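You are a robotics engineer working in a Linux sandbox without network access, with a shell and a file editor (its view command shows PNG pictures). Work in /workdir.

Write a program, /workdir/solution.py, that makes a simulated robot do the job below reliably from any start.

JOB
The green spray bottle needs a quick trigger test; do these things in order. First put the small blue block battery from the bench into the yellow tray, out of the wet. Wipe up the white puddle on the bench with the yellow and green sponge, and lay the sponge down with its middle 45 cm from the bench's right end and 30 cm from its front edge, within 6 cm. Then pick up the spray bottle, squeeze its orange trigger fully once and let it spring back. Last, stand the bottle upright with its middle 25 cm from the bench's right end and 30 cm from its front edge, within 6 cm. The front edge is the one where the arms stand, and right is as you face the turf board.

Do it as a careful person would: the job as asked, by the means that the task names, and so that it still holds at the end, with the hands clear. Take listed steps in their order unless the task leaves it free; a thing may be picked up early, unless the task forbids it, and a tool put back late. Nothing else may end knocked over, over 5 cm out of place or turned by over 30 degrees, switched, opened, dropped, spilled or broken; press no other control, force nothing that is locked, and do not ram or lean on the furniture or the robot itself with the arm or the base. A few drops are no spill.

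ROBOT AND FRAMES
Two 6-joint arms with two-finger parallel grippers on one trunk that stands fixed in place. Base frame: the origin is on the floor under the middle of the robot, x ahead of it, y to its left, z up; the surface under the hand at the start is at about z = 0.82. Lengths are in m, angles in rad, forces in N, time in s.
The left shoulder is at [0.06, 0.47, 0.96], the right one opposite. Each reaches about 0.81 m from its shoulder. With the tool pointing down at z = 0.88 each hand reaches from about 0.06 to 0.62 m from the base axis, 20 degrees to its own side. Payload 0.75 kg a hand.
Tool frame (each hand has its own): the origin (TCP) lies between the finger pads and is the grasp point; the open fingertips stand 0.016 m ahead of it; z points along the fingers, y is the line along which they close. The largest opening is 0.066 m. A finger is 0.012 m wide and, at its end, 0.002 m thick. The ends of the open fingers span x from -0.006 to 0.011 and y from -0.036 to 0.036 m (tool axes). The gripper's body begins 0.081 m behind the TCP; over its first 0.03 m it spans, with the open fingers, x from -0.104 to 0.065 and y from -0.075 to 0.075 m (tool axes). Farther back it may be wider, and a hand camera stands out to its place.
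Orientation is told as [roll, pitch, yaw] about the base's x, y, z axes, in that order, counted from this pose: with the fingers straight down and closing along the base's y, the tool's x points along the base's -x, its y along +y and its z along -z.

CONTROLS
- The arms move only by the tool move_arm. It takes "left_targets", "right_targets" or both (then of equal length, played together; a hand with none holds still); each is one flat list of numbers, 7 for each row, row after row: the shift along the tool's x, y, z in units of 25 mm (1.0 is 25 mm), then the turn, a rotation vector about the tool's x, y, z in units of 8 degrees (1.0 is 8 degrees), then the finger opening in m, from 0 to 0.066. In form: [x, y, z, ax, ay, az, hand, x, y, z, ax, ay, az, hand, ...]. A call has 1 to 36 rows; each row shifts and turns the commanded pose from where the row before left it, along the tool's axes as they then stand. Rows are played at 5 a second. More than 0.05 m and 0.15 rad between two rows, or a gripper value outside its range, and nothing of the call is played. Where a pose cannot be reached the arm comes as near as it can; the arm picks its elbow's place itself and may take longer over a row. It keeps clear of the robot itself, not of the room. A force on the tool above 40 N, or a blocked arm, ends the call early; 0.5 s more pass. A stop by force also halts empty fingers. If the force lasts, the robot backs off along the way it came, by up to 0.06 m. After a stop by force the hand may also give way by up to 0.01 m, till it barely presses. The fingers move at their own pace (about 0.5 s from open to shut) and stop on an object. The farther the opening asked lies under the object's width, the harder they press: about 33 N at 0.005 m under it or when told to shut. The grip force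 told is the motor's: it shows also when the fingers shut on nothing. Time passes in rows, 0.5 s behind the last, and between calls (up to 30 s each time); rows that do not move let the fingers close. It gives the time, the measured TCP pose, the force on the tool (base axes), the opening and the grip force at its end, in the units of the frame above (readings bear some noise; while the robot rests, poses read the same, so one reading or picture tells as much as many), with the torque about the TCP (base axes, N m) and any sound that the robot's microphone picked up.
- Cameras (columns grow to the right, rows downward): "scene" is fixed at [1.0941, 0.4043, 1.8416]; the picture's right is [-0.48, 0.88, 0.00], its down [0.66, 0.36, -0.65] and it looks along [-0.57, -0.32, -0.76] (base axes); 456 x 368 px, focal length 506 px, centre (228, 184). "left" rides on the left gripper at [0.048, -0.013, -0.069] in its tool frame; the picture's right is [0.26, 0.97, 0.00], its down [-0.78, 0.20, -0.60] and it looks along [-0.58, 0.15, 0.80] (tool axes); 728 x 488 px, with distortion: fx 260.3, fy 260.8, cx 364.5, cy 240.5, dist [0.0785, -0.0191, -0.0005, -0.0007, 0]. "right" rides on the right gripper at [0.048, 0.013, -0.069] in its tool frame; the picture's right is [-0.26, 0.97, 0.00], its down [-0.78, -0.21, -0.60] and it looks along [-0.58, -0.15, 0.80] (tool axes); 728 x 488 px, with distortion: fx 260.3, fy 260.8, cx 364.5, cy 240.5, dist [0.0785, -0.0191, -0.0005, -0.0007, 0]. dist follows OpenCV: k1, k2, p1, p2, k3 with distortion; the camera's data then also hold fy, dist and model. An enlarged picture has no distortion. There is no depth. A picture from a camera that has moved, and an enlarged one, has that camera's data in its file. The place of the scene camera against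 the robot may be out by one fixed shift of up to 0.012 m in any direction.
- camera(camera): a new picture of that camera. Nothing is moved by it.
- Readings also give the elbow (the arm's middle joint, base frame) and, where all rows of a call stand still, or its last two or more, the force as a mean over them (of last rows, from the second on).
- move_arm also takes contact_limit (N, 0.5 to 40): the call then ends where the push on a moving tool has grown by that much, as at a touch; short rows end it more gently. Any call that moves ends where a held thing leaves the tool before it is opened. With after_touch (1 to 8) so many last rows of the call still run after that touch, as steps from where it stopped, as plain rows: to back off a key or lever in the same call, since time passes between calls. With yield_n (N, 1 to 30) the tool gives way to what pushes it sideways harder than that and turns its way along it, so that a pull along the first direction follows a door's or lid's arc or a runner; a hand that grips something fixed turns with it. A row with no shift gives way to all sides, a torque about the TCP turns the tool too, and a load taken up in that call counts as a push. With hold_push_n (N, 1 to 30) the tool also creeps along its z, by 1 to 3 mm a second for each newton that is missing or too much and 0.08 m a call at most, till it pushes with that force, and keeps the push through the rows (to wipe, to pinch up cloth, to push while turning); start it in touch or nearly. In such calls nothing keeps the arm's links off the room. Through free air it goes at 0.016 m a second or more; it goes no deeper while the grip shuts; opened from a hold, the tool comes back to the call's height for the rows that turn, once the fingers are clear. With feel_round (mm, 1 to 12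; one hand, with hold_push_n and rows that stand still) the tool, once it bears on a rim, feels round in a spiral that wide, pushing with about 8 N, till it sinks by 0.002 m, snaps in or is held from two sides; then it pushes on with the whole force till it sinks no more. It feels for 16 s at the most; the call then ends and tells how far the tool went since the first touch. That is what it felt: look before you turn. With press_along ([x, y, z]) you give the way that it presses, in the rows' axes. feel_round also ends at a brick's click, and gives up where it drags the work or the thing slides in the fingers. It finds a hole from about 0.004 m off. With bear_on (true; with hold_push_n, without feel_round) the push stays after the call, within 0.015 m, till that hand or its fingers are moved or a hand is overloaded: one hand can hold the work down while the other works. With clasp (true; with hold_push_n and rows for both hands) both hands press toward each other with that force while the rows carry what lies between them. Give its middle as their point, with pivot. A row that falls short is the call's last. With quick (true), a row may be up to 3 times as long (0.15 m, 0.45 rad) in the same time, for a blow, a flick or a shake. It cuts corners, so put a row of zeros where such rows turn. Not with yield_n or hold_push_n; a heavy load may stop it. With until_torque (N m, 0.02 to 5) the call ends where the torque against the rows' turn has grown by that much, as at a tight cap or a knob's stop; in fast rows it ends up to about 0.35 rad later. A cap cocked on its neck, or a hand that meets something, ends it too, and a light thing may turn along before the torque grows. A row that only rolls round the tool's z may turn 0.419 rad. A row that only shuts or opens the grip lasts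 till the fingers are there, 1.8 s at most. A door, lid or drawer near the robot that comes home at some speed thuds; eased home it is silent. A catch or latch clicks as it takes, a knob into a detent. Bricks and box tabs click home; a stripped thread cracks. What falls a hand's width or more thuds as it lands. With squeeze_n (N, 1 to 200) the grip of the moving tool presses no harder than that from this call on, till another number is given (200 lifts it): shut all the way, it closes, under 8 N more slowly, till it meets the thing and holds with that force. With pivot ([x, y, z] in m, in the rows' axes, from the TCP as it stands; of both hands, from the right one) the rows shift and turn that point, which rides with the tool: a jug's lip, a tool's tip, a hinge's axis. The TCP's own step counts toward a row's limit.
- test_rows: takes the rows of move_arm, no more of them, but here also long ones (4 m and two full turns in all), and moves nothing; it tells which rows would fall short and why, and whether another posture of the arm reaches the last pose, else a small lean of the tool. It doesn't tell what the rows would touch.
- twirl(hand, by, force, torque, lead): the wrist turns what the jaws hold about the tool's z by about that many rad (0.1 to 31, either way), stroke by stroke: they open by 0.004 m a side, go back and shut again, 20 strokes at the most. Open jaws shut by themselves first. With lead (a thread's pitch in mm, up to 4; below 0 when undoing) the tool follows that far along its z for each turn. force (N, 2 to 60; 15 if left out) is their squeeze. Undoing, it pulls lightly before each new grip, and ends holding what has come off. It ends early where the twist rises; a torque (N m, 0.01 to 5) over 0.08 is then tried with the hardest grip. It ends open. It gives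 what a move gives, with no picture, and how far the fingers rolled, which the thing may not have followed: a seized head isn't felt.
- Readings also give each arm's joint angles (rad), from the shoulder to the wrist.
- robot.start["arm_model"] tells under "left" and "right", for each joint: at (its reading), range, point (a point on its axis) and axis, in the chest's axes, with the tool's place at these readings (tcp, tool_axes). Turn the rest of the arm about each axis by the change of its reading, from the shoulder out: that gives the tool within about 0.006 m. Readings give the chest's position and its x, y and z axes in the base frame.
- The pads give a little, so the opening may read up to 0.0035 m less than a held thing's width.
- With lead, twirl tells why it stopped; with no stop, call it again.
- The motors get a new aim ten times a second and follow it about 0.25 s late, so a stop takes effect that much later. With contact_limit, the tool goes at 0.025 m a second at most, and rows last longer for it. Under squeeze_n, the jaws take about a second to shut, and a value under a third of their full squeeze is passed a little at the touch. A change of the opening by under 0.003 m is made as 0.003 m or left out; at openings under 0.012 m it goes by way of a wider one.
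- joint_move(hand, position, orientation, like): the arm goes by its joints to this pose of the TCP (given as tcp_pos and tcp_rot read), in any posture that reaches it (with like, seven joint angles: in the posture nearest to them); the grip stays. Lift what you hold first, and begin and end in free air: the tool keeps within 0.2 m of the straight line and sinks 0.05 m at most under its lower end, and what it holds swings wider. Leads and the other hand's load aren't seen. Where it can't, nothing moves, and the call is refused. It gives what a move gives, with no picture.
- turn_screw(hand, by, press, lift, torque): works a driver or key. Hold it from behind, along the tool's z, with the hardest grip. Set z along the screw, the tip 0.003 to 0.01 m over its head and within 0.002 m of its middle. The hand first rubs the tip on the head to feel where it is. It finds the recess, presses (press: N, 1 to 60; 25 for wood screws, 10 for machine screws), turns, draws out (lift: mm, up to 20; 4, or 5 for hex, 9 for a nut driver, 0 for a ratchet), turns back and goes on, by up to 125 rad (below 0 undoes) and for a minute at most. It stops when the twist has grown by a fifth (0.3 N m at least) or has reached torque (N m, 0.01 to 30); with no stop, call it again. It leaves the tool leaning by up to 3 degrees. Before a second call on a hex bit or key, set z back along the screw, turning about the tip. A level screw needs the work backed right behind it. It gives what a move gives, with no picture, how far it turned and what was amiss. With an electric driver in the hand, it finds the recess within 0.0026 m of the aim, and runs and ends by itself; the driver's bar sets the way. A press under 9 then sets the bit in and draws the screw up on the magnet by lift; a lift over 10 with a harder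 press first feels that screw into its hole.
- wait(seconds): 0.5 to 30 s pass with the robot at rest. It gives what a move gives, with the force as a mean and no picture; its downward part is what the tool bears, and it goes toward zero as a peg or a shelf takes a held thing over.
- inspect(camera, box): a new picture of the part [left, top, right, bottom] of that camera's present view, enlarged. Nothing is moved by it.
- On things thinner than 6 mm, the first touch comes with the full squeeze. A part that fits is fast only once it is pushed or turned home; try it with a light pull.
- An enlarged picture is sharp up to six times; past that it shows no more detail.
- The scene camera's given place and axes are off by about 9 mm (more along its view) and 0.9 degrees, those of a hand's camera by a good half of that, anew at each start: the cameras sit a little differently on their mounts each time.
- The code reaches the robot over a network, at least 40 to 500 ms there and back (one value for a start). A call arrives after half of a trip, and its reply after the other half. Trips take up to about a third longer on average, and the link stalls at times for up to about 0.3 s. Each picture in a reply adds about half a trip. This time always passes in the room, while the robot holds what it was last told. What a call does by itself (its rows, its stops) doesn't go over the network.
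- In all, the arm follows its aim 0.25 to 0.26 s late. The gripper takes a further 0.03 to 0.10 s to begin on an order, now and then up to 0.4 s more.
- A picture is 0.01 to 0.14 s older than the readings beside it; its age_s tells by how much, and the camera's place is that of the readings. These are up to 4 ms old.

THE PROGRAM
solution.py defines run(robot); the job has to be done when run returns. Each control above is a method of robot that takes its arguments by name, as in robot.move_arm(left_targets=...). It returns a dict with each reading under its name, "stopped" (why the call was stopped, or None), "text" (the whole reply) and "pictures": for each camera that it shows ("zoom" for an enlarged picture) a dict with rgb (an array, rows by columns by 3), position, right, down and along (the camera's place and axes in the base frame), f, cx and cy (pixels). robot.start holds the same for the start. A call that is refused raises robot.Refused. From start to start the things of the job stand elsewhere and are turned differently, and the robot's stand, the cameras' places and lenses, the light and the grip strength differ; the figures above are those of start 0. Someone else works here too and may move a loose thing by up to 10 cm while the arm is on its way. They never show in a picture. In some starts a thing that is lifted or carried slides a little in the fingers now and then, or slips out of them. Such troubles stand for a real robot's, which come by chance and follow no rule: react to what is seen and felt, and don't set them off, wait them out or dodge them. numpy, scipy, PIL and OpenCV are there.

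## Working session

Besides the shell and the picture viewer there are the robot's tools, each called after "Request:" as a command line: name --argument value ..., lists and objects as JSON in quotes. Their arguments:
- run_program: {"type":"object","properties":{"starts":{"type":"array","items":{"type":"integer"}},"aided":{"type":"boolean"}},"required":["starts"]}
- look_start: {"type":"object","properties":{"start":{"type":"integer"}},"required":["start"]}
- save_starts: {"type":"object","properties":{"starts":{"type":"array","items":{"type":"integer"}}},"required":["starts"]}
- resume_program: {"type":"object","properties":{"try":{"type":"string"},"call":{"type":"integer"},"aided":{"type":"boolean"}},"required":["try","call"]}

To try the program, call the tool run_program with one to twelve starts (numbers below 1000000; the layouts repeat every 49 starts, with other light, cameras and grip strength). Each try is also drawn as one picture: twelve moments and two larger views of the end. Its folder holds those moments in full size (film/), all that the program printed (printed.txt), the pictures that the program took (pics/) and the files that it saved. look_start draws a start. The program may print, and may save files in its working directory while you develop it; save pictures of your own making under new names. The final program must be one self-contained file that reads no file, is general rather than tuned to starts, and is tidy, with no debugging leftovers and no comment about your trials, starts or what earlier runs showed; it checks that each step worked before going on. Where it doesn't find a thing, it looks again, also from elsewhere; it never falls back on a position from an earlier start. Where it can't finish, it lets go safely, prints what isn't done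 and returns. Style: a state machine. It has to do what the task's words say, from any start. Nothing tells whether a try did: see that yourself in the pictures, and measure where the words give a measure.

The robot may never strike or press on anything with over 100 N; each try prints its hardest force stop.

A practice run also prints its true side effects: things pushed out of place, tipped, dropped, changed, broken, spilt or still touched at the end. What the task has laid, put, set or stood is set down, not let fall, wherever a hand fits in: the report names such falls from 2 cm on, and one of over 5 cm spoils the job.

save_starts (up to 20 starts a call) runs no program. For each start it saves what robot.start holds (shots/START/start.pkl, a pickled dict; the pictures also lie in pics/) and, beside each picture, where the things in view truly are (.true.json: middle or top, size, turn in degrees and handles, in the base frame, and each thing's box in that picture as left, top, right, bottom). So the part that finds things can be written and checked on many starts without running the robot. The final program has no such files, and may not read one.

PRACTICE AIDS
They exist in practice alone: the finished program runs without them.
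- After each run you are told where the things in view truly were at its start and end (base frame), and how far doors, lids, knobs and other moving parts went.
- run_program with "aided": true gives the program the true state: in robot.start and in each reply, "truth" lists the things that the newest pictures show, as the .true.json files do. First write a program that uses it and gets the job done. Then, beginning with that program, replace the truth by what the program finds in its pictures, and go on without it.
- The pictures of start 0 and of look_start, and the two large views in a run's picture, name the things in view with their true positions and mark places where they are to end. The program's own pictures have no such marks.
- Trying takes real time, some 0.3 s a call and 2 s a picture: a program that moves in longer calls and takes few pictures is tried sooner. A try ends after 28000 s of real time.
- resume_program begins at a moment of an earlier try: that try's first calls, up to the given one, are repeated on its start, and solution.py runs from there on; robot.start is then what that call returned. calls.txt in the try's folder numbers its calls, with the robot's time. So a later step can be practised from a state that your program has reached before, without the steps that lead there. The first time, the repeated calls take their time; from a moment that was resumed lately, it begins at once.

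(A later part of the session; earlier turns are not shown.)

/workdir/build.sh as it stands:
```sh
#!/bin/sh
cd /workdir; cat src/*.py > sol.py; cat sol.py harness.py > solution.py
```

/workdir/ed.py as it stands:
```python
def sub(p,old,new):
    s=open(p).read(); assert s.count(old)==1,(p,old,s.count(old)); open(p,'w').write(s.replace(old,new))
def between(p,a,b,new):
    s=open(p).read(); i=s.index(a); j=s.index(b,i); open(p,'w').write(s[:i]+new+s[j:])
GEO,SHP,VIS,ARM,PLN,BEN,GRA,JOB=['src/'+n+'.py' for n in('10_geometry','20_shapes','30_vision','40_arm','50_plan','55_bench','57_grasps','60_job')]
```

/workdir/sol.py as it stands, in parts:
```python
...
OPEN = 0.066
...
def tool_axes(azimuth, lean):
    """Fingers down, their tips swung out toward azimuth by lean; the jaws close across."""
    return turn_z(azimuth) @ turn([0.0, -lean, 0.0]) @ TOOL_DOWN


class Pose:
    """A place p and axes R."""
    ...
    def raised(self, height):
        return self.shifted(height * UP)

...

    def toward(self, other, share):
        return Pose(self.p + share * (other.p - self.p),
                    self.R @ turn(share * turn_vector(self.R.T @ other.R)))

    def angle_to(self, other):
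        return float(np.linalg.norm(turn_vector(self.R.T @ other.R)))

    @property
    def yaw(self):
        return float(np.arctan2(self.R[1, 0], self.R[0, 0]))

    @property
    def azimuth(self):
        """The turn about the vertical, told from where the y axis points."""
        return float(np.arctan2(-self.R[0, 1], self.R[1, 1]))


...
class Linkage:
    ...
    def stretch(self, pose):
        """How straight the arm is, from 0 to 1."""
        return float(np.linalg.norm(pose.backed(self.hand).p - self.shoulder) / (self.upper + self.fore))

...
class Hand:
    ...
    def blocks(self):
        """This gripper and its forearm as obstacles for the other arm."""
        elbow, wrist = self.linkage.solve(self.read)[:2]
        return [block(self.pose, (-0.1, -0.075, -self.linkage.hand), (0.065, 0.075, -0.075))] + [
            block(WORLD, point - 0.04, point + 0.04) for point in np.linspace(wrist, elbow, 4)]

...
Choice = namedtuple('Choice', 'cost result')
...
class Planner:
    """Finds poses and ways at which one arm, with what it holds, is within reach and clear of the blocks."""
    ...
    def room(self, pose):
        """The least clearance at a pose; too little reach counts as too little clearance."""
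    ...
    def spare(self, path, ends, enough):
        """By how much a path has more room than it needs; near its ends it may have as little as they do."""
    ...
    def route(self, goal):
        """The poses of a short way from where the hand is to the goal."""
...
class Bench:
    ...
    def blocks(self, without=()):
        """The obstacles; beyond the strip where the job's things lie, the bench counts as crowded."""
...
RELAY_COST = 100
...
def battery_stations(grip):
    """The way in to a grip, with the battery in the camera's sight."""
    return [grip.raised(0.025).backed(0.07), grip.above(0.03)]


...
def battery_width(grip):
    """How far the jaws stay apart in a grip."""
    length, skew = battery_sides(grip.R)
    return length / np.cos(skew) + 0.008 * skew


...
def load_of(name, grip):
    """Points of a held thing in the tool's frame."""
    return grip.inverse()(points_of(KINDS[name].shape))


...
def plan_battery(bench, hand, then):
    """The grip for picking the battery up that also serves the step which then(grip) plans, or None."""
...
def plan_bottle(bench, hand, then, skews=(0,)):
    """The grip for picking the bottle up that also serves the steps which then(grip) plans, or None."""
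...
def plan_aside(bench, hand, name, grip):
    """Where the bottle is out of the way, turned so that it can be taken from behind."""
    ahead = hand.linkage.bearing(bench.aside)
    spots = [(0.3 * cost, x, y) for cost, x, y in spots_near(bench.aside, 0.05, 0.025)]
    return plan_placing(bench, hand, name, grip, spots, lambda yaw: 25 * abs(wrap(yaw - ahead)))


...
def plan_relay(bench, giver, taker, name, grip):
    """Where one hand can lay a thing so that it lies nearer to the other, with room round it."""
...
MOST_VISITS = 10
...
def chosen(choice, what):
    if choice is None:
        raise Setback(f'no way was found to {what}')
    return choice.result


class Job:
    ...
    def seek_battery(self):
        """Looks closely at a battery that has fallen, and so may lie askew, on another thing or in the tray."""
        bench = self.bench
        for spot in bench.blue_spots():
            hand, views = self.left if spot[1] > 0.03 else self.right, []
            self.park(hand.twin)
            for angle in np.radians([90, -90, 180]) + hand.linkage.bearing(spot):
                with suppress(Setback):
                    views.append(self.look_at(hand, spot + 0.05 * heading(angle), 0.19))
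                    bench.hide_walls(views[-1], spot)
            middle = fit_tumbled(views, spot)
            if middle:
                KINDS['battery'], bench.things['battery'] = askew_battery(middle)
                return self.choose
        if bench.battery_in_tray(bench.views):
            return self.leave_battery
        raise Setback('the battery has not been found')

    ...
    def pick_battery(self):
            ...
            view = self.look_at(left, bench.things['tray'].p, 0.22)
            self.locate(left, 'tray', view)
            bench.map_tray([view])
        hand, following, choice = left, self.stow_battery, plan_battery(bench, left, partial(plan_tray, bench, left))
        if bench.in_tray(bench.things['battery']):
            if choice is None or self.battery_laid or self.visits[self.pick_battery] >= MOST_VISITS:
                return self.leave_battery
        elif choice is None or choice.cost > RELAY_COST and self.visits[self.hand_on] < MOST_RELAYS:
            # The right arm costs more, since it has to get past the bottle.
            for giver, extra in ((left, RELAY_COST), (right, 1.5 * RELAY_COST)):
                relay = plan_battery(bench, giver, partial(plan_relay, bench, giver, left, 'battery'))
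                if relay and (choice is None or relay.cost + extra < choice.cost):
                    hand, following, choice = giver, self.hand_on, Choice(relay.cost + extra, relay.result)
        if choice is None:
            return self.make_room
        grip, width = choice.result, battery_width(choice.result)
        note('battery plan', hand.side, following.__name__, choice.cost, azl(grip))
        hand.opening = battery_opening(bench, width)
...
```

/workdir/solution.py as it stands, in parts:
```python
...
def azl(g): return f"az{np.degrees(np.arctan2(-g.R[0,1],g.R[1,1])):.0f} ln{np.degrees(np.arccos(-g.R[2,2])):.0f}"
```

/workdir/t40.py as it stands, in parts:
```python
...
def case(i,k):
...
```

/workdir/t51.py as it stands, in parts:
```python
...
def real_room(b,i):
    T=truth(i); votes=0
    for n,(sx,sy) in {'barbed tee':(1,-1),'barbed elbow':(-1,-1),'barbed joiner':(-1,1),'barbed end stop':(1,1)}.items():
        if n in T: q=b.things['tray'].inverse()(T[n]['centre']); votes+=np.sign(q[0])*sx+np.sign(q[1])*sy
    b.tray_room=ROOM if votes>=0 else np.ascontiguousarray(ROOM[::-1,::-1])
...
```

```bash
cd /workdir && cut -c1-160 runs/055_start329/calls.txt | head -70; cat t16.py | head -50
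```

```text
1 2.5 s move_arm
2 4.9 s move_arm
3 8.0 s move_arm
4 10.1 s move_arm
5 10.4 s camera
6 13.4 s move_arm
7 13.7 s camera
8 16.3 s move_arm
9 16.6 s camera
10 20.1 s move_arm
11 22.4 s move_arm
12 22.7 s camera
13 25.9 s move_arm
14 26.2 s camera
15 29.2 s move_arm
16 29.6 s camera
17 34.3 s move_arm
18 40.2 s move_arm
19 40.5 s camera
20 43.7 s move_arm
21 44.1 s camera
22 47.0 s move_arm
23 48.4 s move_arm
24 49.9 s move_arm
25 52.0 s move_arm
26 54.0 s move_arm
27 54.4 s camera
28 57.0 s move_arm
29 57.4 s camera
30 59.3 s move_arm
31 60.7 s move_arm
32 62.1 s move_arm
33 64.0 s move_arm
34 65.6 s move_arm
35 67.5 s move_arm
36 68.5 s move_arm
37 70.2 s move_arm
38 72.2 s move_arm
39 74.6 s move_arm
40 75.0 s camera
41 79.8 s move_arm
42 80.1 s camera
43 83.7 s move_arm
44 84.0 s camera
45 87.8 s move_arm
46 88.2 s camera
47 91.8 s move_arm
48 94.1 s move_arm
49 94.4 s camera
50 97.4 s move_arm
51 97.8 s camera
52 101.0 s move_arm
53 105.6 s move_arm
54 105.9 s camera
55 108.4 s move_arm
56 108.7 s camera
57 111.2 s move_arm
58 111.6 s camera
59 115.9 s move_arm
60 116.2 s camera
61 119.1 s move_arm
62 119.4 s camera
63 121.9 s move_arm
64 123.4 s move_arm
65 124.8 s move_arm
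66 126.7 s move_arm
67 128.5 s move_arm
68 130.7 s move_arm
69 136.6 s move_arm
70 138.5 s move_arm
from dev import *
from multiprocessing import Pool
PUD=pickle.load(open('puddles.pkl','rb'))
class Fake:
    def __init__(s,i): s.start=start(i)
def azl(g): return f"az{np.degrees(g.azimuth):.0f}/{np.degrees(np.arccos(-g.R[2,2])):.0f}"
def setup(i):
    P,f,r=layout(i); b=Bench(); b.things=P
    if f is None: f,r={17:(.24,-.45),18:(.19,-.45),24:(.24,-.45),36:(.19,-.4),40:(.24,-.35)}[i]
    b.front,b.right=f,r
    b.wet=PUD[0][2]-PUD[0][2].mean(0)+[f+.14,r+.40,BENCH_Z]
    R=Fake(i); L,R=Hand(R,'left'),Hand(R,'right'); L.twin,R.twin=R,L
    return b,L,R
def tray_room(b,i):
    T=truth(i); g=b.things['tray'](TRAY_GRID); bl=[]
    for n,t in T.items():
        if n.startswith('barbed'):
            s=np.array(t['size'])/2; bl.append(block(Pose(t['centre'],turn_z(np.radians(t['yaw']))),-s*[1,.7,1],s*[1,.7,1]))
    taken=distance(g.reshape(-1,3),bl).reshape(g.shape[:2])<0 if bl else np.zeros(g.shape[:2],bool)
    b.tray_room=.002*cv2.distanceTransform((~taken).astype('u1'),cv2.DIST_L2,5)
def story(b,L,R):
    o=[]; T=b.things
    def aside():
        c=plan_bottle(b,R,lambda g:plan_aside(b,R,g),range(-24,25,8))
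        if not c: o.append('ASIDE-NONE'); return False
        o.append(f'aside {c.cost:.0f} {azl(c.result)} s{R.linkage.stretch(T["bottle"]*c.result):.2f}'); T['bottle']=plan_aside(b,R,c.result).result; return True
    for k in range(4):
        h,c=L,plan_battery(b,L,lambda g:plan_tray(b,L,g))
        if c is None or c.cost>RELAY_COST:
            r=plan_battery(b,R,lambda g:plan_relay(b,R,L,'battery',g))
            if r and (c is None or r.cost+RELAY_COST<c.cost): h,c=R,r
        if c is None:
            if not aside(): break
            continue
        o.append(f'bat{h.side[0].upper()} {c.cost:.0f} {azl(c.result)} s{h.linkage.stretch(T["battery"]*c.result):.2f}')
        if h is L: break
        T['battery']=plan_relay(b,R,L,'battery',c.result).result; o.append(str(T['battery'].p[:2].round(2)))
    else: o.append('BAT-FAIL')
    del T['battery']
    def later(g):
        l=plan_goal(b,L,'sponge',g); return l and both(l,plan_strokes(b,L,g))
    for k in range(2):
        c=plan_sponge(b,L,later)
        if c or not aside(): break
    if c:
        g=c.result[-1]; w=plan_strokes(b,L,g); l=plan_goal(b,L,'sponge',g); T['sponge']=l.result
        o.append(f'| sp {c.cost:.0f} {azl(g)} w{w.cost:.0f} s{max(L.linkage.stretch(p*g) for p in w.result):.2f} l{l.cost:.0f}')
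    else: o.append('| SP-NONE')
    def serves(g):
        s=plan_goal(b,R,'bottle',g); return s and both(s,plan_squeeze(b,R,L,g))
```

```bash
cd /workdir && cp old/solution_054.py solution.py && cat dev.py | head -30 && cat > t60.py <<'EOF'
from t40 import *
from t51 import real_room
import sol, copy
def parked(h):
    s=h.linkage.shoulder; return Pose([0.27,0.85*s[1],1.12],tool_axes(-0.7*s[1],0.2))
class At:
    def __init__(s,h,pose): s.h=h; s.pose=pose
    def __getattr__(s,n): return getattr(s.h,n)
def spare_of(h,start,goal,blocks,w,load=()):
    P=Planner(At(h,start),blocks,w,load)
    try: path=P.route(goal)
    except Setback: return -99
    return 1000*P.spare([start]+path,[(p,P.room(p)) for p in (start,goal)],-1)
def plan(b,L,R):
    h,f,c=L,'stow',plan_battery(b,L,partial(plan_tray,b,L))
    if c is None or c.cost>RELAY_COST:
        for g,extra in ((L,RELAY_COST),(R,1.5*RELAY_COST)):
            r=plan_battery(b,g,partial(plan_relay,b,g,L,'battery'))
            if r and (c is None or r.cost+extra<c.cost): h,f,c=g,'relay',Choice(r.cost+extra,r.result)
    if c is None: return 'none',None,None
    g=c.result; B=b.things['battery']
    s1=spare_of(h,parked(h),B*battery_stations(g)[0],b.blocks(),OPEN)
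    s2=0
    if f=='relay':
        r=plan_relay(b,h,L,'battery',g).result
        s2=spare_of(h,(B*g).raised(.025),(r*g).raised(.025),b.blocks(['battery']),battery_width(g),load_of('battery',g))
    return f'{h.side[0].upper()}{"e" if battery_width(g)>.04 else "s"} {f} {c.cost:.0f} {azl(g)} st{h.linkage.stretch(B*g):.3f} in{s1:.0f} out{s2:.0f}',h,min(s1,s2)
def one(a):
    b,L,R=case(*a); real_room(b,a[0]); p=b.things['battery']
    t,h,s=plan(b,L,R); o=t
    if h is not L or s<-5:
        c=plan_bottle(b,R,lambda g:plan_aside(b,R,'bottle',g),range(-24,25,8))
        if c:
            b.things['bottle']=plan_aside(b,R,'bottle',c.result).result
            o+=f'  || aside {c.cost:.0f} -> '+plan(b,L,R)[0]
        else: o+=' || NO ASIDE'
    return a,p.p[:2].round(2),o
if __name__=='__main__':
    A=eval(sys.argv[1]) if len(sys.argv)>1 else [(i,k) for i in range(49) if i!=30 for k in (0,1,2)]
    with Pool(2) as p:
        for r in p.imap(one,A):
            if '||' in r[-1]: print(*r,flush=True)
    print(len(A))
EOF
timeout 570 python3 t60.py
```

```text
import pickle, json, os, sys, time, numpy as np, cv2
import sol
from sol import *
from mont import mont
from tab import truth, ids
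np.set_printoptions(precision=4,suppress=True,linewidth=170)
def start(i): return pickle.load(open(f'shots/{i}/start.pkl','rb'))
def tcp(r,h): return Pose(r[h+'_tcp_pos'],Rotation.from_euler('xyz',r[h+'_tcp_rot']).as_matrix()@TOOL_DOWN)
def draw(im,view,shape,rel,col=(255,0,255),k=1):
    for _,_,at,_ in outline_points(view,shape,rel):
        for u,v in at:
            x,y=int(round((u+.5)*k-.5)),int(round((v+.5)*k-.5))
            if 0<=y<im.shape[0] and 0<=x<im.shape[1]: im[y:y+(1 if k<2 else 2),x:x+(1 if k<2 else 2)]=col
def img(view,k=1,gamma=1):
    im=(255*(np.clip(view.rgb,0,255)/255)**gamma).astype('u1')
    return cv2.resize(im,None,fx=k,fy=k,interpolation=cv2.INTER_CUBIC) if k!=1 else im
def true_poses(T):
    P={}
    for n,k in (('block battery','battery'),('samples tray','tray'),('sponge','sponge'),('small spray bottle','bottle')):
        if n not in T: continue
        t=T[n]; x,y=t['centre'][:2]
        if k=='sponge':
            c=np.array(t['corners'])[:,:2]; e=[c[1]-c[0]+c[2]-c[3],c[2]-c[1]+c[3]-c[0]]; e=max(e,key=np.linalg.norm); yaw=np.arctan2(e[1],e[0])
        else: yaw=np.radians(t['yaw']+{'battery':90,'tray':0,'bottle':180}[k])
        if k=='bottle': x,y=np.array([x,y])-0.0095*heading(yaw)[:2]
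        P[k]=Pose.on_bench(x,y,yaw)
    return P
SH={'battery':BATTERY,'tray':TRAY,'sponge':SPONGE,'bottle':BOTTLE}
def calib(v,tool,opening=OPEN):
    m=tool.inverse()*v.camera
(10, 0) [ 0.58 -0.04] Rs relay 197 az180/40 st0.915 in2 out6  || aside 38 -> Rs relay 184 az180/40 st0.915 in8 out22
(10, 1) [ 0.58 -0.03] Rs relay 185 az180/40 st0.916 in5 out16  || aside 38 -> Rs relay 185 az180/40 st0.916 in9 out27
(13, 0) [ 0.59 -0.06] none  || aside 12 -> Re relay 208 az-98/40 st0.892 in8 out14
(13, 1) [ 0.6  -0.07] none  || aside 12 -> Re relay 208 az-98/40 st0.897 in7 out15
(14, 0) [ 0.66 -0.1 ] Re relay 315 az66/50 st0.944 in0 out2  || aside 23 -> Rs relay 238 az16/45 st0.929 in0 out19
(14, 1) [ 0.65 -0.09] Re relay 317 az66/50 st0.945 in2 out0  || aside 23 -> Rs relay 242 az16/45 st0.933 in2 out7
(14, 2) [ 0.62 -0.06] Re relay 292 az66/50 st0.922 in4 out0  || aside 26 -> Rs relay 238 az16/45 st0.928 in11 out19
(17, 0) [ 0.52 -0.09] Re relay 210 az-90/30 st0.910 in7 out16  || aside 38 -> Rs relay 195 az-0/30 st0.848 in1 out21
(17, 1) [ 0.52 -0.09] Re relay 213 az-82/30 st0.887 in6 out15  || aside 38 -> Rs relay 199 az-8/30 st0.832 in2 out18
(17, 2) [ 0.59 -0.12] Re relay 236 az-82/40 st0.915 in21 out3  || aside 38 -> Re relay 227 az-82/40 st0.915 in2 out18
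(20, 0) [ 0.59 -0.06] Rs relay 227 az164/40 st0.892 in1 out2  || aside 25 -> Rs relay 208 az164/40 st0.892 in7 out4
(20, 1) [ 0.59 -0.06] Rs relay 232 az172/45 st0.887 in0 out3  || aside 25 -> Rs relay 214 az164/40 st0.896 in8 out3
(35, 0) [ 0.62 -0.13] Re relay 273 az106/50 st0.915 in2 out-99  || aside 4 -> Rs relay 243 az16/45 st0.925 in0 out18
(35, 1) [ 0.62 -0.12] Re relay 249 az98/45 st0.911 in-0 out-3  || aside 4 -> Rs relay 252 az16/45 st0.934 in4 out16
(35, 2) [ 0.65 -0.2 ] Re relay 237 az82/45 st0.871 in2 out-3  || aside 4 -> Rs relay 230 az16/45 st0.898 in2 out12
(37, 0) [ 0.66 -0.1 ] Re relay 327 az66/50 st0.950 in4 out2  || aside 4 -> Rs relay 233 az8/45 st0.938 in1 out8
(37, 1) [ 0.66 -0.1 ] Re relay 346 az66/50 st0.961 in4 out2  || aside 1 -> Rs relay 244 az16/45 st0.934 in0 out19
(37, 2) [ 0.62 -0.15] Rs relay 240 az24/35 st0.879 in1 out1  || aside 1 -> Rs relay 180 az-0/40 st0.888 in3 out17
(42, 2) [ 0.53 -0.11] none  || aside 37 -> Re relay 193 az-90/35 st0.844 in7 out20
144
```

```bash
cd /workdir && python3 - <<'EOF'
from ed import *
sub(BEN,'''    @property
    def posture(self):''','''    @property
    def bottle_in_way(self):
        return self.posture == 'bottle' and np.linalg.norm(self.things['bottle'].p[:2] - self.aside) > 0.065

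    @property
    def posture(self):''')
sub(JOB,'''        bench = self.bench
        if bench.posture == 'bottle' and np.linalg.norm(bench.things['bottle'].p[:2] - bench.aside) > 0.065:
            return self.pick_bottle
''','''        if self.bench.bottle_in_way:
            return self.pick_bottle
''')
sub(JOB,'''            # The right arm costs more, since it has to get past the bottle.
''','''            # The right arm costs more, since the bottle is put out of its way first.
''')
sub(JOB,'''        if choice is None:
            return self.make_room
        grip, width = choice.result, battery_width(choice.result)''','''        if choice is None or hand is right and bench.bottle_in_way and self.visits[self.pick_bottle] < MOST_VISITS / 2:
            return self.make_room
        grip, width = choice.result, battery_width(choice.result)''')
EOF
./build.sh; cat lint.py | head -30; python3 - <<'EOF'
used=set(list(range(52))+[79]+list(range(106,168))+list(range(200,247))+[248,253,255,265,274,277,281,285,287,289,293,295,297]+list(range(300,337)))
for L in (10,14,17,20,35,37): print(L,[s for s in range(337,600) if s%49==L and s not in used])
EOF
```

```text
import ast,collections,builtins
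src=open('solution.py').read(); t=ast.parse(src)
loads=collections.Counter()
for n in ast.walk(t):
    if isinstance(n,ast.Name) and isinstance(n.ctx,ast.Load): loads[n.id]+=1
    if isinstance(n,ast.Attribute) and isinstance(n.ctx,ast.Load): loads[n.attr]+=1
for n in ast.walk(t):
    if isinstance(n,(ast.FunctionDef,ast.ClassDef)) and not loads[n.name] and not n.name.startswith('__'): print('unused def',n.name)
    if isinstance(n,ast.Attribute) and isinstance(n.ctx,ast.Store) and not loads[n.attr]: print('unused attr',n.attr)
    if isinstance(n,ast.alias) and not loads[n.asname or n.name]: print('unused import',n.name)
    if isinstance(n,ast.FunctionDef):
        st={m.id for m in ast.walk(n) if isinstance(m,ast.Name) and isinstance(m.ctx,ast.Store)}|{a.arg for a in n.args.args}
        ld={m.id for m in ast.walk(n) if isinstance(m,ast.Name) and isinstance(m.ctx,ast.Load)}
        for v in st-ld-{'_','self'}: print('unused local',n.name,v)
for n in t.body:
    if isinstance(n,ast.Assign):
        for m in ast.walk(n.targets[0]):
            if isinstance(m,ast.Name) and not loads[m.id]: print('unused const',m.id)
defined={m.id for m in ast.walk(t) if isinstance(m,ast.Name) and isinstance(m.ctx,ast.Store)}|{m.arg for m in ast.walk(t) if isinstance(m,ast.arg)}|{m.name for m in ast.walk(t) if isinstance(m,(ast.FunctionDef,ast.ClassDef,ast.ExceptHandler))}|{m.asname or m.name for m in ast.walk(t) if isinstance(m,ast.alias)}|set(dir(builtins))
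print('undefined',{m.id for m in ast.walk(t) if isinstance(m,ast.Name)}-defined)
10 [353, 402, 451, 500, 549, 598]
14 [357, 406, 455, 504, 553]
17 [360, 409, 458, 507, 556]
20 [363, 412, 461, 510, 559]
35 [378, 427, 476, 525, 574]
37 [380, 429, 478, 527, 576]
```

Request:
run_program --starts '[353,357,360,363,378,380,402,406,409,412,427,429]'

```text
start 353: the program ran to its end; ended at 606 s after 388 calls; force stops 0; side effects: spray tipped; picture: runs/057_start353/film.png
truly, at the start (base frame, m): block battery middle [0.577, -0.03, 0.828], turned 111.0 degrees; samples tray middle [0.59, 0.343, 0.84], turned 81.0 degrees; sponge middle [0.438, 0.277, 0.836]; bench top top [0.615, 0.37, 0.82], turned -90.0 degrees; small spray bottle trigger middle [0.386, -0.262, 1.0], turned to -0.0 degrees (shut 0.0, open 20.0); small spray bottle middle [0.416, -0.262, 0.932], turned 0.0 degrees; filter head middle [0.738, -0.13, 0.917], turned -90.0 degrees; sprinkler cap with the brown nozzle middle [0.743, -0.035, 0.946], turned -90.0 degrees; filter bowl middle [0.738, -0.13, 0.861], turned -90.0 degrees; sprinkler riser with the brown nozzle middle [0.743, -0.035, 0.9], slid to -0.0 (shut 0.0, open 0.08); barbed joiner middle [0.554, 0.318, 0.831], turned 89.0 degrees; tall pop-up sprinkler middle [0.743, -0.035, 0.88], turned -90.0 degrees; pipe offcut middle [0.418, 0.45, 0.828], turned -90.0 degrees
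truly, at the end (base frame, m): block battery middle [0.594, 0.336, 0.831], turned -83.0 degrees; samples tray middle [0.592, 0.342, 0.84], turned 81.0 degrees; sponge middle [0.548, 0.059, 0.836]; bench top top [0.615, 0.37, 0.82], turned -90.0 degrees; small spray bottle trigger middle [0.595, -0.145, 0.837], turned to -0.0 degrees (shut 0.0, open 20.0); small spray bottle middle [0.525, -0.145, 0.861], turned 180.0 degrees; pipe offcut middle [0.418, 0.45, 0.828], turned -90.0 degrees; measuring jug middle [0.36, 0.685, 0.892], turned -90.0 degrees; barbed joiner middle [0.556, 0.318, 0.831], turned 89.0 degrees; barbed end stop middle [0.569, 0.386, 0.831], turned 71.0 degrees
truly, parts that move: small spray bottle trigger turns from 0 (shut) to 20 (open) degrees: -0 at the start, -0 to 20 on the way, -0 at the end; sprinkler riser with the brown nozzle slides from 0 (shut) to 80 (open) mm: -0 at the start, -0 to -0 on the way, -0 at the end; sprinkler riser with the green nozzle slides from 0 (shut) to 45 (open) mm: -0 at the start, -0 to -0 on the way, -0 at the end; station one bleed lever turns from 0 (shut) to 90 (open) degrees: 0 at the start, 0 to 0 on the way, 0 at the end
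pick_bottle: the bottle has slid down in the fingers
stand_bottle: the right arm stopped in row 3 (right hand): the held thing left the tool; the commanded pose is now the measured one
survey: not everything has been found
survey: not everything has been found
survey: not everything has been found
survey: not everything has been found
survey: not everything has been found
survey: not everything has been found
survey: not everything has been found
survey: not everything has been found
not done: stand the bottle in its place

start 357: the program ran to its end; ended at 384 s after 205 calls; force stops 0; side effects: none; picture: runs/057_start357/film.png
truly, at the start (base frame, m): block battery middle [0.657, -0.1, 0.828], turned -92.0 degrees; samples tray middle [0.535, 0.265, 0.84], turned 38.0 degrees; sponge middle [0.315, 0.126, 0.836]; bench top top [0.615, 0.27, 0.82], turned -90.0 degrees; small spray bottle trigger middle [0.26, -0.244, 1.0], turned to -0.0 degrees (shut 0.0, open 20.0); small spray bottle middle [0.29, -0.246, 0.932], turned -3.0 degrees; barbed elbow middle [0.519, 0.224, 0.831], turned 38.0 degrees; barbed joiner middle [0.492, 0.272, 0.831], turned 46.0 degrees; pipe offcut middle [0.412, 0.35, 0.828], turned -90.0 degrees; filter head middle [0.732, -0.23, 0.917], turned -90.0 degrees; sprinkler cap with the brown nozzle middle [0.737, -0.135, 0.946], turned -90.0 degrees; filter bowl middle [0.732, -0.23, 0.861], turned -90.0 degrees; sprinkler riser with the brown nozzle middle [0.737, -0.135, 0.9], slid to -0.0 (shut 0.0, open 0.08); barbed tee middle [0.571, 0.264, 0.831], turned 38.0 degrees; tall pop-up sprinkler middle [0.737, -0.135, 0.88], turned -90.0 degrees; barbed end stop middle [0.548, 0.312, 0.831], turned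 28.0 degrees
truly, at the end (base frame, m): block battery middle [0.532, 0.255, 0.831], turned 127.0 degrees; samples tray middle [0.536, 0.265, 0.84], turned 38.0 degrees; sponge middle [0.522, -0.034, 0.836]; bench top top [0.615, 0.27, 0.82], turned -90.0 degrees; small spray bottle trigger middle [0.568, -0.235, 1.0], turned to -0.0 degrees (shut 0.0, open 20.0); small spray bottle middle [0.542, -0.251, 0.932], turned -149.0 degrees; measuring jug middle [0.36, 0.585, 0.892], turned -90.0 degrees; pipe offcut middle [0.412, 0.35, 0.828], turned -90.0 degrees; barbed joiner middle [0.492, 0.272, 0.831], turned 46.0 degrees; barbed end stop middle [0.548, 0.312, 0.831], turned 28.0 degrees; barbed elbow middle [0.52, 0.223, 0.831], turned 38.0 degrees; insulating tape middle [0.545, 0.585, 0.829], turned -90.0 degrees; barbed tee middle [0.572, 0.264, 0.831], turned 38.0 degrees
truly, parts that move: small spray bottle trigger turns from 0 (shut) to 20 (open) degrees: -0 at the start, -0 to 20 on the way, -0 at the end; sprinkler riser with the brown nozzle slides from 0 (shut) to 80 (open) mm: -0 at the start, -0 to -0 on the way, -0 at the end; sprinkler riser with the green nozzle slides from 0 (shut) to 45 (open) mm: -0 at the start, -0 to -0 on the way, -0 at the end

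start 360: the program ran to its end; ended at 370 s after 202 calls; force stops 0; side effects: none; picture: runs/057_start360/film.png
truly, at the start (base frame, m): block battery middle [0.516, -0.091, 0.828], turned -19.0 degrees; samples tray middle [0.514, 0.284, 0.84], turned -57.0 degrees; sponge middle [0.408, 0.098, 0.836]; bench top top [0.615, 0.32, 0.82], turned -90.0 degrees; small spray bottle trigger middle [0.405, -0.281, 1.0], turned to -0.0 degrees (shut 0.0, open 20.0); small spray bottle middle [0.436, -0.284, 0.932], turned -6.0 degrees; barbed tee middle [0.51, 0.248, 0.831], turned -57.0 degrees; barbed elbow middle [0.474, 0.304, 0.831], turned -58.0 degrees; barbed end stop middle [0.56, 0.267, 0.831], turned -67.0 degrees; barbed joiner middle [0.525, 0.326, 0.831], turned -49.0 degrees; pipe offcut middle [0.38, 0.4, 0.828], turned -90.0 degrees; catch cup middle [0.695, 0.09, 0.868], turned -90.0 degrees; catch cup middle [0.705, 0.19, 0.868], turned -90.0 degrees; sprinkler cap with the green nozzle middle [0.71, -0.015, 0.911], turned -90.0 degrees; sprinkler riser with the green nozzle middle [0.71, -0.015, 0.882], slid to -0.0 (shut 0.0, open 0.045); sprinkler cap with the brown nozzle middle [0.705, -0.085, 0.946], turned -90.0 degrees
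truly, at the end (base frame, m): block battery middle [0.507, 0.292, 0.831], turned 122.0 degrees; samples tray middle [0.516, 0.284, 0.84], turned -58.0 degrees; sponge middle [0.529, -0.006, 0.836]; bench top top [0.615, 0.32, 0.82], turned -90.0 degrees; small spray bottle trigger middle [0.573, -0.182, 1.0], turned to -0.0 degrees (shut 0.0, open 20.0); small spray bottle middle [0.546, -0.197, 0.932], turned -150.0 degrees; pipe offcut middle [0.38, 0.4, 0.828], turned -90.0 degrees; barbed elbow middle [0.476, 0.303, 0.831], turned -58.0 degrees; barbed joiner middle [0.527, 0.326, 0.831], turned -50.0 degrees; barbed tee middle [0.512, 0.248, 0.831], turned -57.0 degrees; barbed end stop middle [0.562, 0.266, 0.831], turned -68.0 degrees
truly, parts that move: small spray bottle trigger turns from 0 (shut) to 20 (open) degrees: -0 at the start, -0 to 20 on the way, -0 at the end; sprinkler riser with the green nozzle slides from 0 (shut) to 45 (open) mm: -0 at the start, -0 to -0 on the way, -0 at the end; sprinkler riser with the brown nozzle slides from 0 (shut) to 80 (open) mm: -0 at the start, -0 to -0 on the way, -0 at the end

start 363: the program ran to its end; ended at 422 s after 213 calls; force stops 0; side effects: none; picture: runs/057_start363/film.png
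truly, at the start (base frame, m): block battery middle [0.582, -0.056, 0.828], turned 158.0 degrees; samples tray middle [0.58, 0.247, 0.84], turned -3.0 degrees; sponge middle [0.444, 0.091, 0.836]; bench top top [0.615, 0.27, 0.82], turned -90.0 degrees; small spray bottle trigger middle [0.273, -0.305, 1.0], turned to -0.0 degrees (shut 0.0, open 20.0); small spray bottle middle [0.278, -0.274, 0.932], turned 81.0 degrees; barbed elbow middle [0.541, 0.226, 0.831], turned -3.0 degrees; pipe offcut middle [0.419, 0.35, 0.828], turned -90.0 degrees; barbed joiner middle [0.552, 0.28, 0.831], turned 5.0 degrees; barbed tee middle [0.607, 0.223, 0.831], turned -3.0 degrees; barbed end stop middle [0.62, 0.275, 0.831], turned -13.0 degrees; catch cup middle [0.734, 0.04, 0.868], turned -90.0 degrees; sprinkler cap with the brown nozzle middle [0.744, -0.135, 0.946], turned -90.0 degrees; catch cup middle [0.741, 0.14, 0.868], turned -90.0 degrees; filter head middle [0.739, -0.23, 0.917], turned -90.0 degrees
truly, at the end (base frame, m): block battery middle [0.576, 0.243, 0.831], turned -77.0 degrees; samples tray middle [0.582, 0.247, 0.84], turned -3.0 degrees; sponge middle [0.525, -0.035, 0.836]; bench top top [0.615, 0.27, 0.82], turned -90.0 degrees; small spray bottle trigger middle [0.574, -0.235, 1.0], turned to -0.0 degrees (shut 0.0, open 20.0); small spray bottle middle [0.548, -0.251, 0.932], turned -149.0 degrees; pipe offcut middle [0.419, 0.35, 0.828], turned -90.0 degrees; barbed joiner middle [0.553, 0.28, 0.831], turned 5.0 degrees; barbed elbow middle [0.543, 0.226, 0.831], turned -3.0 degrees; insulating tape middle [0.545, 0.585, 0.829], turned -90.0 degrees
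truly, parts that move: small spray bottle trigger turns from 0 (shut) to 20 (open) degrees: -0 at the start, -0 to 20 on the way, -0 at the end; sprinkler riser with the brown nozzle slides from 0 (shut) to 80 (open) mm: -0 at the start, -0 to -0 on the way, -0 at the end; sprinkler riser with the green nozzle slides from 0 (shut) to 45 (open) mm: -0 at the start, -0 to -0 on the way, -0 at the end; drip line bleed lever turns from 0 (shut) to 90 (open) degrees: 0 at the start, 0 to 0 on the way, 0 at the end; blue tap lever turns from 0 (shut) to 90 (open) degrees: 0 at the start, 0 to 0 on the way, 0 at the end
hand_on: the right arm stopped in row 11 (right hand): the held thing left the tool; the commanded pose is now the measured one

start 378: the program ran to its end; ended at 465 s after 239 calls; force stops 0; side effects: none; picture: runs/057_start378/film.png
truly, at the start (base frame, m): block battery middle [0.622, -0.123, 0.828], turned -119.0 degrees; samples tray middle [0.632, 0.274, 0.84], turned 143.0 degrees; sponge middle [0.352, 0.068, 0.836]; bench top top [0.665, 0.32, 0.82], turned -90.0 degrees; small spray bottle trigger middle [0.468, -0.169, 1.0], turned to -0.0 degrees (shut 0.0, open 20.0); small spray bottle middle [0.463, -0.2, 0.932], turned -99.0 degrees; barbed end stop middle [0.583, 0.274, 0.831], turned 133.0 degrees; pipe offcut middle [0.462, 0.4, 0.828], turned -90.0 degrees; barbed joiner middle [0.637, 0.23, 0.831], turned 151.0 degrees; barbed tee middle [0.623, 0.309, 0.831], turned 143.0 degrees; barbed elbow middle [0.676, 0.27, 0.831], turned 143.0 degrees
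truly, at the end (base frame, m): block battery middle [0.645, 0.271, 0.831], turned 53.0 degrees; samples tray middle [0.633, 0.274, 0.84], turned 143.0 degrees; sponge middle [0.578, 0.01, 0.836]; bench top top [0.665, 0.32, 0.82], turned -90.0 degrees; small spray bottle trigger middle [0.626, -0.193, 1.0], turned to -0.0 degrees (shut 0.0, open 20.0); small spray bottle middle [0.6, -0.208, 0.932], turned -151.0 degrees; pipe offcut middle [0.462, 0.4, 0.828], turned -90.0 degrees; barbed end stop middle [0.584, 0.273, 0.831], turned 133.0 degrees
truly, parts that move: small spray bottle trigger turns from 0 (shut) to 20 (open) degrees: -0 at the start, -0 to 20 on the way, -0 at the end; sprinkler riser with the brown nozzle slides from 0 (shut) to 80 (open) mm: -0 at the start, -0 to -0 on the way, -0 at the end; sprinkler riser with the green nozzle slides from 0 (shut) to 45 (open) mm: -0 at the start, -0 to -0 on the way, -0 at the end; drip line bleed lever turns from 0 (shut) to 90 (open) degrees: 0 at the start, 0 to 0 on the way, 0 at the end; blue tap lever turns from 0 (shut) to 90 (open) degrees: 0 at the start, 0 to 0 on the way, 0 at the end
pick_sponge: a finger has come down on the sponge

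start 380: the program ran to its end; ended at 334 s after 211 calls; force stops 0; side effects: none; picture: runs/057_start380/film.png
truly, at the start (base frame, m): block battery middle [0.662, -0.103, 0.828], turned -90.0 degrees; samples tray middle [0.485, 0.21, 0.84], turned -168.0 degrees; sponge middle [0.281, 0.056, 0.836]; bench top top [0.615, 0.27, 0.82], turned -90.0 degrees; small spray bottle trigger middle [0.31, -0.27, 1.0], turned to -0.0 degrees (shut 0.0, open 20.0); small spray bottle middle [0.283, -0.286, 0.932], turned -149.0 degrees; barbed end stop middle [0.453, 0.173, 0.831], turned -178.0 degrees; barbed tee middle [0.453, 0.227, 0.831], turned -168.0 degrees; filter head middle [0.738, -0.23, 0.917], turned -90.0 degrees; barbed joiner middle [0.521, 0.185, 0.831], turned -160.0 degrees; barbed elbow middle [0.517, 0.24, 0.831], turned -168.0 degrees; filter bowl middle [0.738, -0.23, 0.861], turned -90.0 degrees; sprinkler cap with the brown nozzle middle [0.743, -0.135, 0.946], turned -90.0 degrees; sprinkler riser with the brown nozzle middle [0.743, -0.135, 0.9], slid to -0.0 (shut 0.0, open 0.08); tall pop-up sprinkler middle [0.743, -0.135, 0.88], turned -90.0 degrees; sprinkler cap with the green nozzle middle [0.748, -0.065, 0.911], turned -90.0 degrees
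truly, at the end (base frame, m): block battery middle [0.494, 0.212, 0.831], turned 72.0 degrees; samples tray middle [0.487, 0.209, 0.84], turned -168.0 degrees; sponge middle [0.524, -0.035, 0.836]; bench top top [0.615, 0.27, 0.82], turned -90.0 degrees; small spray bottle trigger middle [0.572, -0.229, 1.0], turned to -0.0 degrees (shut 0.0, open 20.0); small spray bottle middle [0.546, -0.244, 0.932], turned -149.0 degrees; pipe offcut middle [0.418, 0.35, 0.828], turned -90.0 degrees; barbed tee middle [0.454, 0.226, 0.831], turned -168.0 degrees; barbed end stop middle [0.455, 0.172, 0.831], turned -178.0 degrees; barbed elbow middle [0.519, 0.239, 0.831], turned -168.0 degrees; barbed joiner middle [0.523, 0.184, 0.831], turned -160.0 degrees; insulating tape middle [0.545, 0.585, 0.829], turned -90.0 degrees
truly, parts that move: small spray bottle trigger turns from 0 (shut) to 20 (open) degrees: -0 at the start, -0 to 20 on the way, -0 at the end; sprinkler riser with the brown nozzle slides from 0 (shut) to 80 (open) mm: -0 at the start, -0 to -0 on the way, -0 at the end; sprinkler riser with the green nozzle slides from 0 (shut) to 45 (open) mm: -0 at the start, -0 to -0 on the way, -0 at the end; drip line bleed lever turns from 0 (shut) to 90 (open) degrees: 0 at the start, 0 to 0 on the way, 0 at the end; blue tap lever turns from 0 (shut) to 90 (open) degrees: 0 at the start, 0 to 0 on the way, 0 at the end

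start 402: the program ran to its end; ended at 323 s after 181 calls; force stops 0; side effects: none; picture: runs/057_start402/film.png
truly, at the start (base frame, m): block battery middle [0.577, -0.03, 0.828], turned 111.0 degrees; samples tray middle [0.59, 0.343, 0.84], turned 81.0 degrees; sponge middle [0.438, 0.277, 0.836]; bench top top [0.615, 0.37, 0.82], turned -90.0 degrees; small spray bottle trigger middle [0.386, -0.262, 1.0], turned to -0.0 degrees (shut 0.0, open 20.0); small spray bottle middle [0.417, -0.262, 0.932], turned 0.0 degrees; barbed joiner middle [0.554, 0.319, 0.831], turned 89.0 degrees; barbed elbow middle [0.606, 0.302, 0.831], turned 81.0 degrees; pipe offcut middle [0.418, 0.45, 0.828], turned -90.0 degrees; barbed end stop middle [0.567, 0.386, 0.831], turned 71.0 degrees; barbed tee middle [0.617, 0.367, 0.831], turned 81.0 degrees; catch cup middle [0.733, 0.14, 0.868], turned -90.0 degrees; sprinkler cap with the green nozzle middle [0.748, 0.035, 0.911], turned -90.0 degrees
truly, at the end (base frame, m): block battery middle [0.593, 0.334, 0.831], turned -85.0 degrees; samples tray middle [0.592, 0.342, 0.84], turned 81.0 degrees; sponge middle [0.547, 0.057, 0.836]; bench top top [0.615, 0.37, 0.82], turned -90.0 degrees; small spray bottle trigger middle [0.49, -0.184, 1.0], turned to -0.0 degrees (shut 0.0, open 20.0); small spray bottle middle [0.516, -0.168, 0.932], turned 31.0 degrees; pipe offcut middle [0.418, 0.45, 0.828], turned -90.0 degrees; barbed joiner middle [0.555, 0.318, 0.831], turned 89.0 degrees; barbed end stop middle [0.569, 0.386, 0.831], turned 71.0 degrees
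truly, parts that move: small spray bottle trigger turns from 0 (shut) to 20 (open) degrees: -0 at the start, -0 to 20 on the way, -0 at the end; sprinkler riser with the brown nozzle slides from 0 (shut) to 80 (open) mm: -0 at the start, -0 to -0 on the way, -0 at the end; sprinkler riser with the green nozzle slides from 0 (shut) to 45 (open) mm: -0 at the start, -0 to -0 on the way, -0 at the end; station one bleed lever turns from 0 (shut) to 90 (open) degrees: 0 at the start, 0 to 0 on the way, 0 at the end; drip line bleed lever turns from 0 (shut) to 90 (open) degrees: 0 at the start, 0 to 0 on the way, 0 at the end

start 406: the program ran to its end; ended at 398 s after 227 calls; force stops 0; side effects: none; picture: runs/057_start406/film.png
truly, at the start (base frame, m): block battery middle [0.657, -0.1, 0.828], turned -92.0 degrees; samples tray middle [0.535, 0.265, 0.84], turned 38.0 degrees; sponge middle [0.315, 0.126, 0.836]; bench top top [0.615, 0.27, 0.82], turned -90.0 degrees; small spray bottle trigger middle [0.26, -0.244, 1.0], turned to -0.0 degrees (shut 0.0, open 20.0); small spray bottle middle [0.291, -0.245, 0.932], turned -2.0 degrees; barbed elbow middle [0.519, 0.224, 0.831], turned 38.0 degrees; barbed joiner middle [0.492, 0.272, 0.831], turned 46.0 degrees; pipe offcut middle [0.412, 0.35, 0.828], turned -90.0 degrees; barbed tee middle [0.571, 0.264, 0.831], turned 38.0 degrees; barbed end stop middle [0.548, 0.312, 0.831], turned 28.0 degrees; sprinkler cap with the brown nozzle middle [0.737, -0.135, 0.946], turned -90.0 degrees; filter head middle [0.732, -0.23, 0.917], turned -90.0 degrees; sprinkler riser with the brown nozzle middle [0.737, -0.135, 0.9], slid to -0.0 (shut 0.0, open 0.08)
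truly, at the end (base frame, m): block battery middle [0.53, 0.257, 0.831], turned 67.0 degrees; samples tray middle [0.537, 0.264, 0.84], turned 38.0 degrees; sponge middle [0.526, -0.037, 0.836]; bench top top [0.615, 0.27, 0.82], turned -90.0 degrees; small spray bottle trigger middle [0.574, -0.232, 1.0], turned to -0.0 degrees (shut 0.0, open 20.0); small spray bottle middle [0.548, -0.248, 0.932], turned -149.0 degrees; measuring jug middle [0.36, 0.585, 0.892], turned -90.0 degrees; pipe offcut middle [0.412, 0.35, 0.828], turned -90.0 degrees; barbed joiner middle [0.494, 0.271, 0.831], turned 46.0 degrees; barbed end stop middle [0.55, 0.312, 0.831], turned 28.0 degrees; barbed elbow middle [0.521, 0.223, 0.831], turned 38.0 degrees; insulating tape middle [0.545, 0.585, 0.829], turned -90.0 degrees; barbed tee middle [0.573, 0.263, 0.831], turned 38.0 degrees
truly, parts that move: small spray bottle trigger turns from 0 (shut) to 20 (open) degrees: -0 at the start, -0 to 20 on the way, -0 at the end; sprinkler riser with the brown nozzle slides from 0 (shut) to 80 (open) mm: -0 at the start, -0 to -0 on the way, -0 at the end; sprinkler riser with the green nozzle slides from 0 (shut) to 45 (open) mm: -0 at the start, -0 to -0 on the way, -0 at the end; drip line bleed lever turns from 0 (shut) to 90 (open) degrees: 0 at the start, 0 to 0 on the way, 0 at the end

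start 409: the program ran to its end; ended at 330 s after 188 calls; force stops 0; side effects: none; picture: runs/057_start409/film.png
truly, at the start (base frame, m): block battery middle [0.516, -0.091, 0.828], turned -19.0 degrees; samples tray middle [0.514, 0.284, 0.84], turned -58.0 degrees; sponge middle [0.408, 0.098, 0.836]; bench top top [0.615, 0.32, 0.82], turned -90.0 degrees; small spray bottle trigger middle [0.405, -0.281, 1.0], turned to -0.0 degrees (shut 0.0, open 20.0); small spray bottle middle [0.435, -0.284, 0.932], turned -6.0 degrees; barbed tee middle [0.51, 0.248, 0.831], turned -58.0 degrees; barbed elbow middle [0.474, 0.304, 0.831], turned -58.0 degrees; barbed end stop middle [0.56, 0.267, 0.831], turned -68.0 degrees; barbed joiner middle [0.525, 0.326, 0.831], turned -50.0 degrees; pipe offcut middle [0.38, 0.4, 0.828], turned -90.0 degrees; catch cup middle [0.695, 0.09, 0.868], turned -90.0 degrees; sprinkler cap with the green nozzle middle [0.71, -0.015, 0.911], turned -90.0 degrees; catch cup middle [0.705, 0.19, 0.868], turned -90.0 degrees; sprinkler riser with the green nozzle middle [0.71, -0.015, 0.882], slid to -0.0 (shut 0.0, open 0.045); sprinkler cap with the brown nozzle middle [0.705, -0.085, 0.946], turned -90.0 degrees
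truly, at the end (base frame, m): block battery middle [0.509, 0.287, 0.831], turned 136.0 degrees; samples tray middle [0.514, 0.284, 0.84], turned -58.0 degrees; sponge middle [0.53, -0.007, 0.836]; bench top top [0.615, 0.32, 0.82], turned -90.0 degrees; small spray bottle trigger middle [0.501, -0.22, 1.0], turned to -0.0 degrees (shut 0.0, open 20.0); small spray bottle middle [0.528, -0.205, 0.932], turned 30.0 degrees; pipe offcut middle [0.38, 0.4, 0.828], turned -90.0 degrees; measuring jug middle [0.36, 0.635, 0.892], turned -90.0 degrees; barbed elbow middle [0.475, 0.303, 0.831], turned -58.0 degrees; barbed joiner middle [0.525, 0.326, 0.831], turned -50.0 degrees; barbed tee middle [0.511, 0.247, 0.831], turned -58.0 degrees; barbed end stop middle [0.56, 0.267, 0.831], turned -68.0 degrees
truly, parts that move: small spray bottle trigger turns from 0 (shut) to 20 (open) degrees: -0 at the start, -0 to 20 on the way, -0 at the end; sprinkler riser with the green nozzle slides from 0 (shut) to 45 (open) mm: -0 at the start, -0 to -0 on the way, -0 at the end; sprinkler riser with the brown nozzle slides from 0 (shut) to 80 (open) mm: -0 at the start, -0 to -0 on the way, -0 at the end

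start 412: the program ran to its end; ended at 351 s after 205 calls; force stops 0; side effects: none; picture: runs/057_start412/film.png
truly, at the start (base frame, m): block battery middle [0.582, -0.057, 0.828], turned 158.0 degrees; samples tray middle [0.58, 0.247, 0.84], turned -3.0 degrees; sponge middle [0.444, 0.091, 0.836]; bench top top [0.615, 0.27, 0.82], turned -90.0 degrees; small spray bottle trigger middle [0.273, -0.305, 1.0], turned to -0.0 degrees (shut 0.0, open 20.0); small spray bottle middle [0.278, -0.274, 0.932], turned 81.0 degrees; barbed elbow middle [0.541, 0.226, 0.831], turned -3.0 degrees; pipe offcut middle [0.419, 0.35, 0.828], turned -90.0 degrees; barbed joiner middle [0.552, 0.28, 0.831], turned 5.0 degrees; barbed tee middle [0.607, 0.223, 0.831], turned -3.0 degrees
truly, at the end (base frame, m): block battery middle [0.569, 0.249, 0.831], turned -62.0 degrees; samples tray middle [0.582, 0.246, 0.84], turned -3.0 degrees; sponge middle [0.527, -0.037, 0.836]; bench top top [0.615, 0.27, 0.82], turned -90.0 degrees; small spray bottle trigger middle [0.575, -0.238, 1.0], turned to -0.0 degrees (shut 0.0, open 20.0); small spray bottle middle [0.548, -0.253, 0.932], turned -150.0 degrees; measuring jug middle [0.36, 0.585, 0.892], turned -90.0 degrees; pipe offcut middle [0.419, 0.35, 0.828], turned -90.0 degrees; barbed joiner middle [0.554, 0.28, 0.831], turned 5.0 degrees; barbed elbow middle [0.543, 0.225, 0.831], turned -3.0 degrees; insulating tape middle [0.545, 0.585, 0.829], turned -90.0 degrees
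truly, parts that move: small spray bottle trigger turns from 0 (shut) to 20 (open) degrees: -0 at the start, -0 to 20 on the way, -0 at the end; sprinkler riser with the brown nozzle slides from 0 (shut) to 80 (open) mm: -0 at the start, -0 to -0 on the way, -0 at the end; station one bleed lever turns from 0 (shut) to 90 (open) degrees: 0 at the start, 0 to 0 on the way, 0 at the end; sprinkler riser with the green nozzle slides from 0 (shut) to 45 (open) mm: -0 at the start, -0 to -0 on the way, -0 at the end; blue tap lever turns from 0 (shut) to 90 (open) degrees: 0 at the start, 0 to 0 on the way, 0 at the end

start 427: the program ran to its end; ended at 351 s after 203 calls; force stops 0; side effects: none; picture: runs/057_start427/film.png
truly, at the start (base frame, m): block battery middle [0.622, -0.123, 0.828], turned -119.0 degrees; samples tray middle [0.632, 0.274, 0.84], turned 143.0 degrees; sponge middle [0.352, 0.068, 0.836]; bench top top [0.665, 0.32, 0.82], turned -90.0 degrees; small spray bottle trigger middle [0.468, -0.169, 1.0], turned to -0.0 degrees (shut 0.0, open 20.0); small spray bottle middle [0.463, -0.2, 0.932], turned -99.0 degrees; barbed end stop middle [0.583, 0.274, 0.831], turned 133.0 degrees; filter head middle [0.782, -0.18, 0.917], turned -90.0 degrees
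truly, at the end (base frame, m): block battery middle [0.644, 0.269, 0.831], turned 54.0 degrees; samples tray middle [0.633, 0.273, 0.84], turned 143.0 degrees; sponge middle [0.577, 0.005, 0.836]; bench top top [0.665, 0.32, 0.82], turned -90.0 degrees; small spray bottle trigger middle [0.624, -0.189, 1.0], turned to -0.0 degrees (shut 0.0, open 20.0); small spray bottle middle [0.597, -0.204, 0.932], turned -151.0 degrees; pipe offcut middle [0.462, 0.4, 0.828], turned -90.0 degrees; barbed end stop middle [0.584, 0.273, 0.831], turned 133.0 degrees
truly, parts that move: small spray bottle trigger turns from 0 (shut) to 20 (open) degrees: -0 at the start, -0 to 20 on the way, -0 at the end; sprinkler riser with the brown nozzle slides from 0 (shut) to 80 (open) mm: -0 at the start, -0 to -0 on the way, -0 at the end; sprinkler riser with the green nozzle slides from 0 (shut) to 45 (open) mm: -0 at the start, -0 to -0 on the way, -0 at the end; drip line bleed lever turns from 0 (shut) to 90 (open) degrees: 0 at the start, 0 to 0 on the way, 0 at the end; blue tap lever turns from 0 (shut) to 90 (open) degrees: 0 at the start, 0 to 0 on the way, 0 at the end

start 429: the program ran to its end; ended at 363 s after 206 calls; force stops 0; side effects: none; picture: runs/057_start429/film.png
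truly, at the start (base frame, m): block battery middle [0.662, -0.103, 0.828], turned -91.0 degrees; samples tray middle [0.485, 0.21, 0.84], turned -168.0 degrees; sponge middle [0.281, 0.056, 0.836]; bench top top [0.615, 0.27, 0.82], turned -90.0 degrees; small spray bottle trigger middle [0.31, -0.27, 1.0], turned to -0.0 degrees (shut 0.0, open 20.0); small spray bottle middle [0.283, -0.286, 0.932], turned -149.0 degrees; barbed end stop middle [0.453, 0.173, 0.831], turned -178.0 degrees; barbed tee middle [0.453, 0.226, 0.831], turned -168.0 degrees; barbed joiner middle [0.521, 0.185, 0.831], turned -160.0 degrees; barbed elbow middle [0.517, 0.24, 0.831], turned -168.0 degrees; pipe offcut middle [0.418, 0.35, 0.828], turned -90.0 degrees; filter head middle [0.738, -0.23, 0.917], turned -90.0 degrees; sprinkler cap with the brown nozzle middle [0.743, -0.135, 0.946], turned -90.0 degrees
truly, at the end (base frame, m): block battery middle [0.491, 0.214, 0.831], turned 28.0 degrees; samples tray middle [0.486, 0.21, 0.84], turned -168.0 degrees; sponge middle [0.53, -0.035, 0.836]; bench top top [0.615, 0.27, 0.82], turned -90.0 degrees; small spray bottle trigger middle [0.576, -0.233, 1.0], turned to -0.0 degrees (shut 0.0, open 20.0); small spray bottle middle [0.55, -0.248, 0.932], turned -149.0 degrees; pipe offcut middle [0.418, 0.35, 0.828], turned -90.0 degrees; barbed tee middle [0.453, 0.226, 0.831], turned -168.0 degrees; barbed end stop middle [0.454, 0.173, 0.831], turned -178.0 degrees; barbed elbow middle [0.518, 0.24, 0.831], turned -168.0 degrees; barbed joiner middle [0.522, 0.185, 0.831], turned -160.0 degrees; insulating tape middle [0.545, 0.585, 0.829], turned -90.0 degrees
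truly, parts that move: small spray bottle trigger turns from 0 (shut) to 20 (open) degrees: -0 at the start, -0 to 20 on the way, -0 at the end; sprinkler riser with the brown nozzle slides from 0 (shut) to 80 (open) mm: -0 at the start, -0 to -0 on the way, -0 at the end; sprinkler riser with the green nozzle slides from 0 (shut) to 45 (open) mm: -0 at the start, -0 to -0 on the way, -0 at the end; blue tap lever turns from 0 (shut) to 90 (open) degrees: 0 at the start, 0 to 0 on the way, 0 at the end
```

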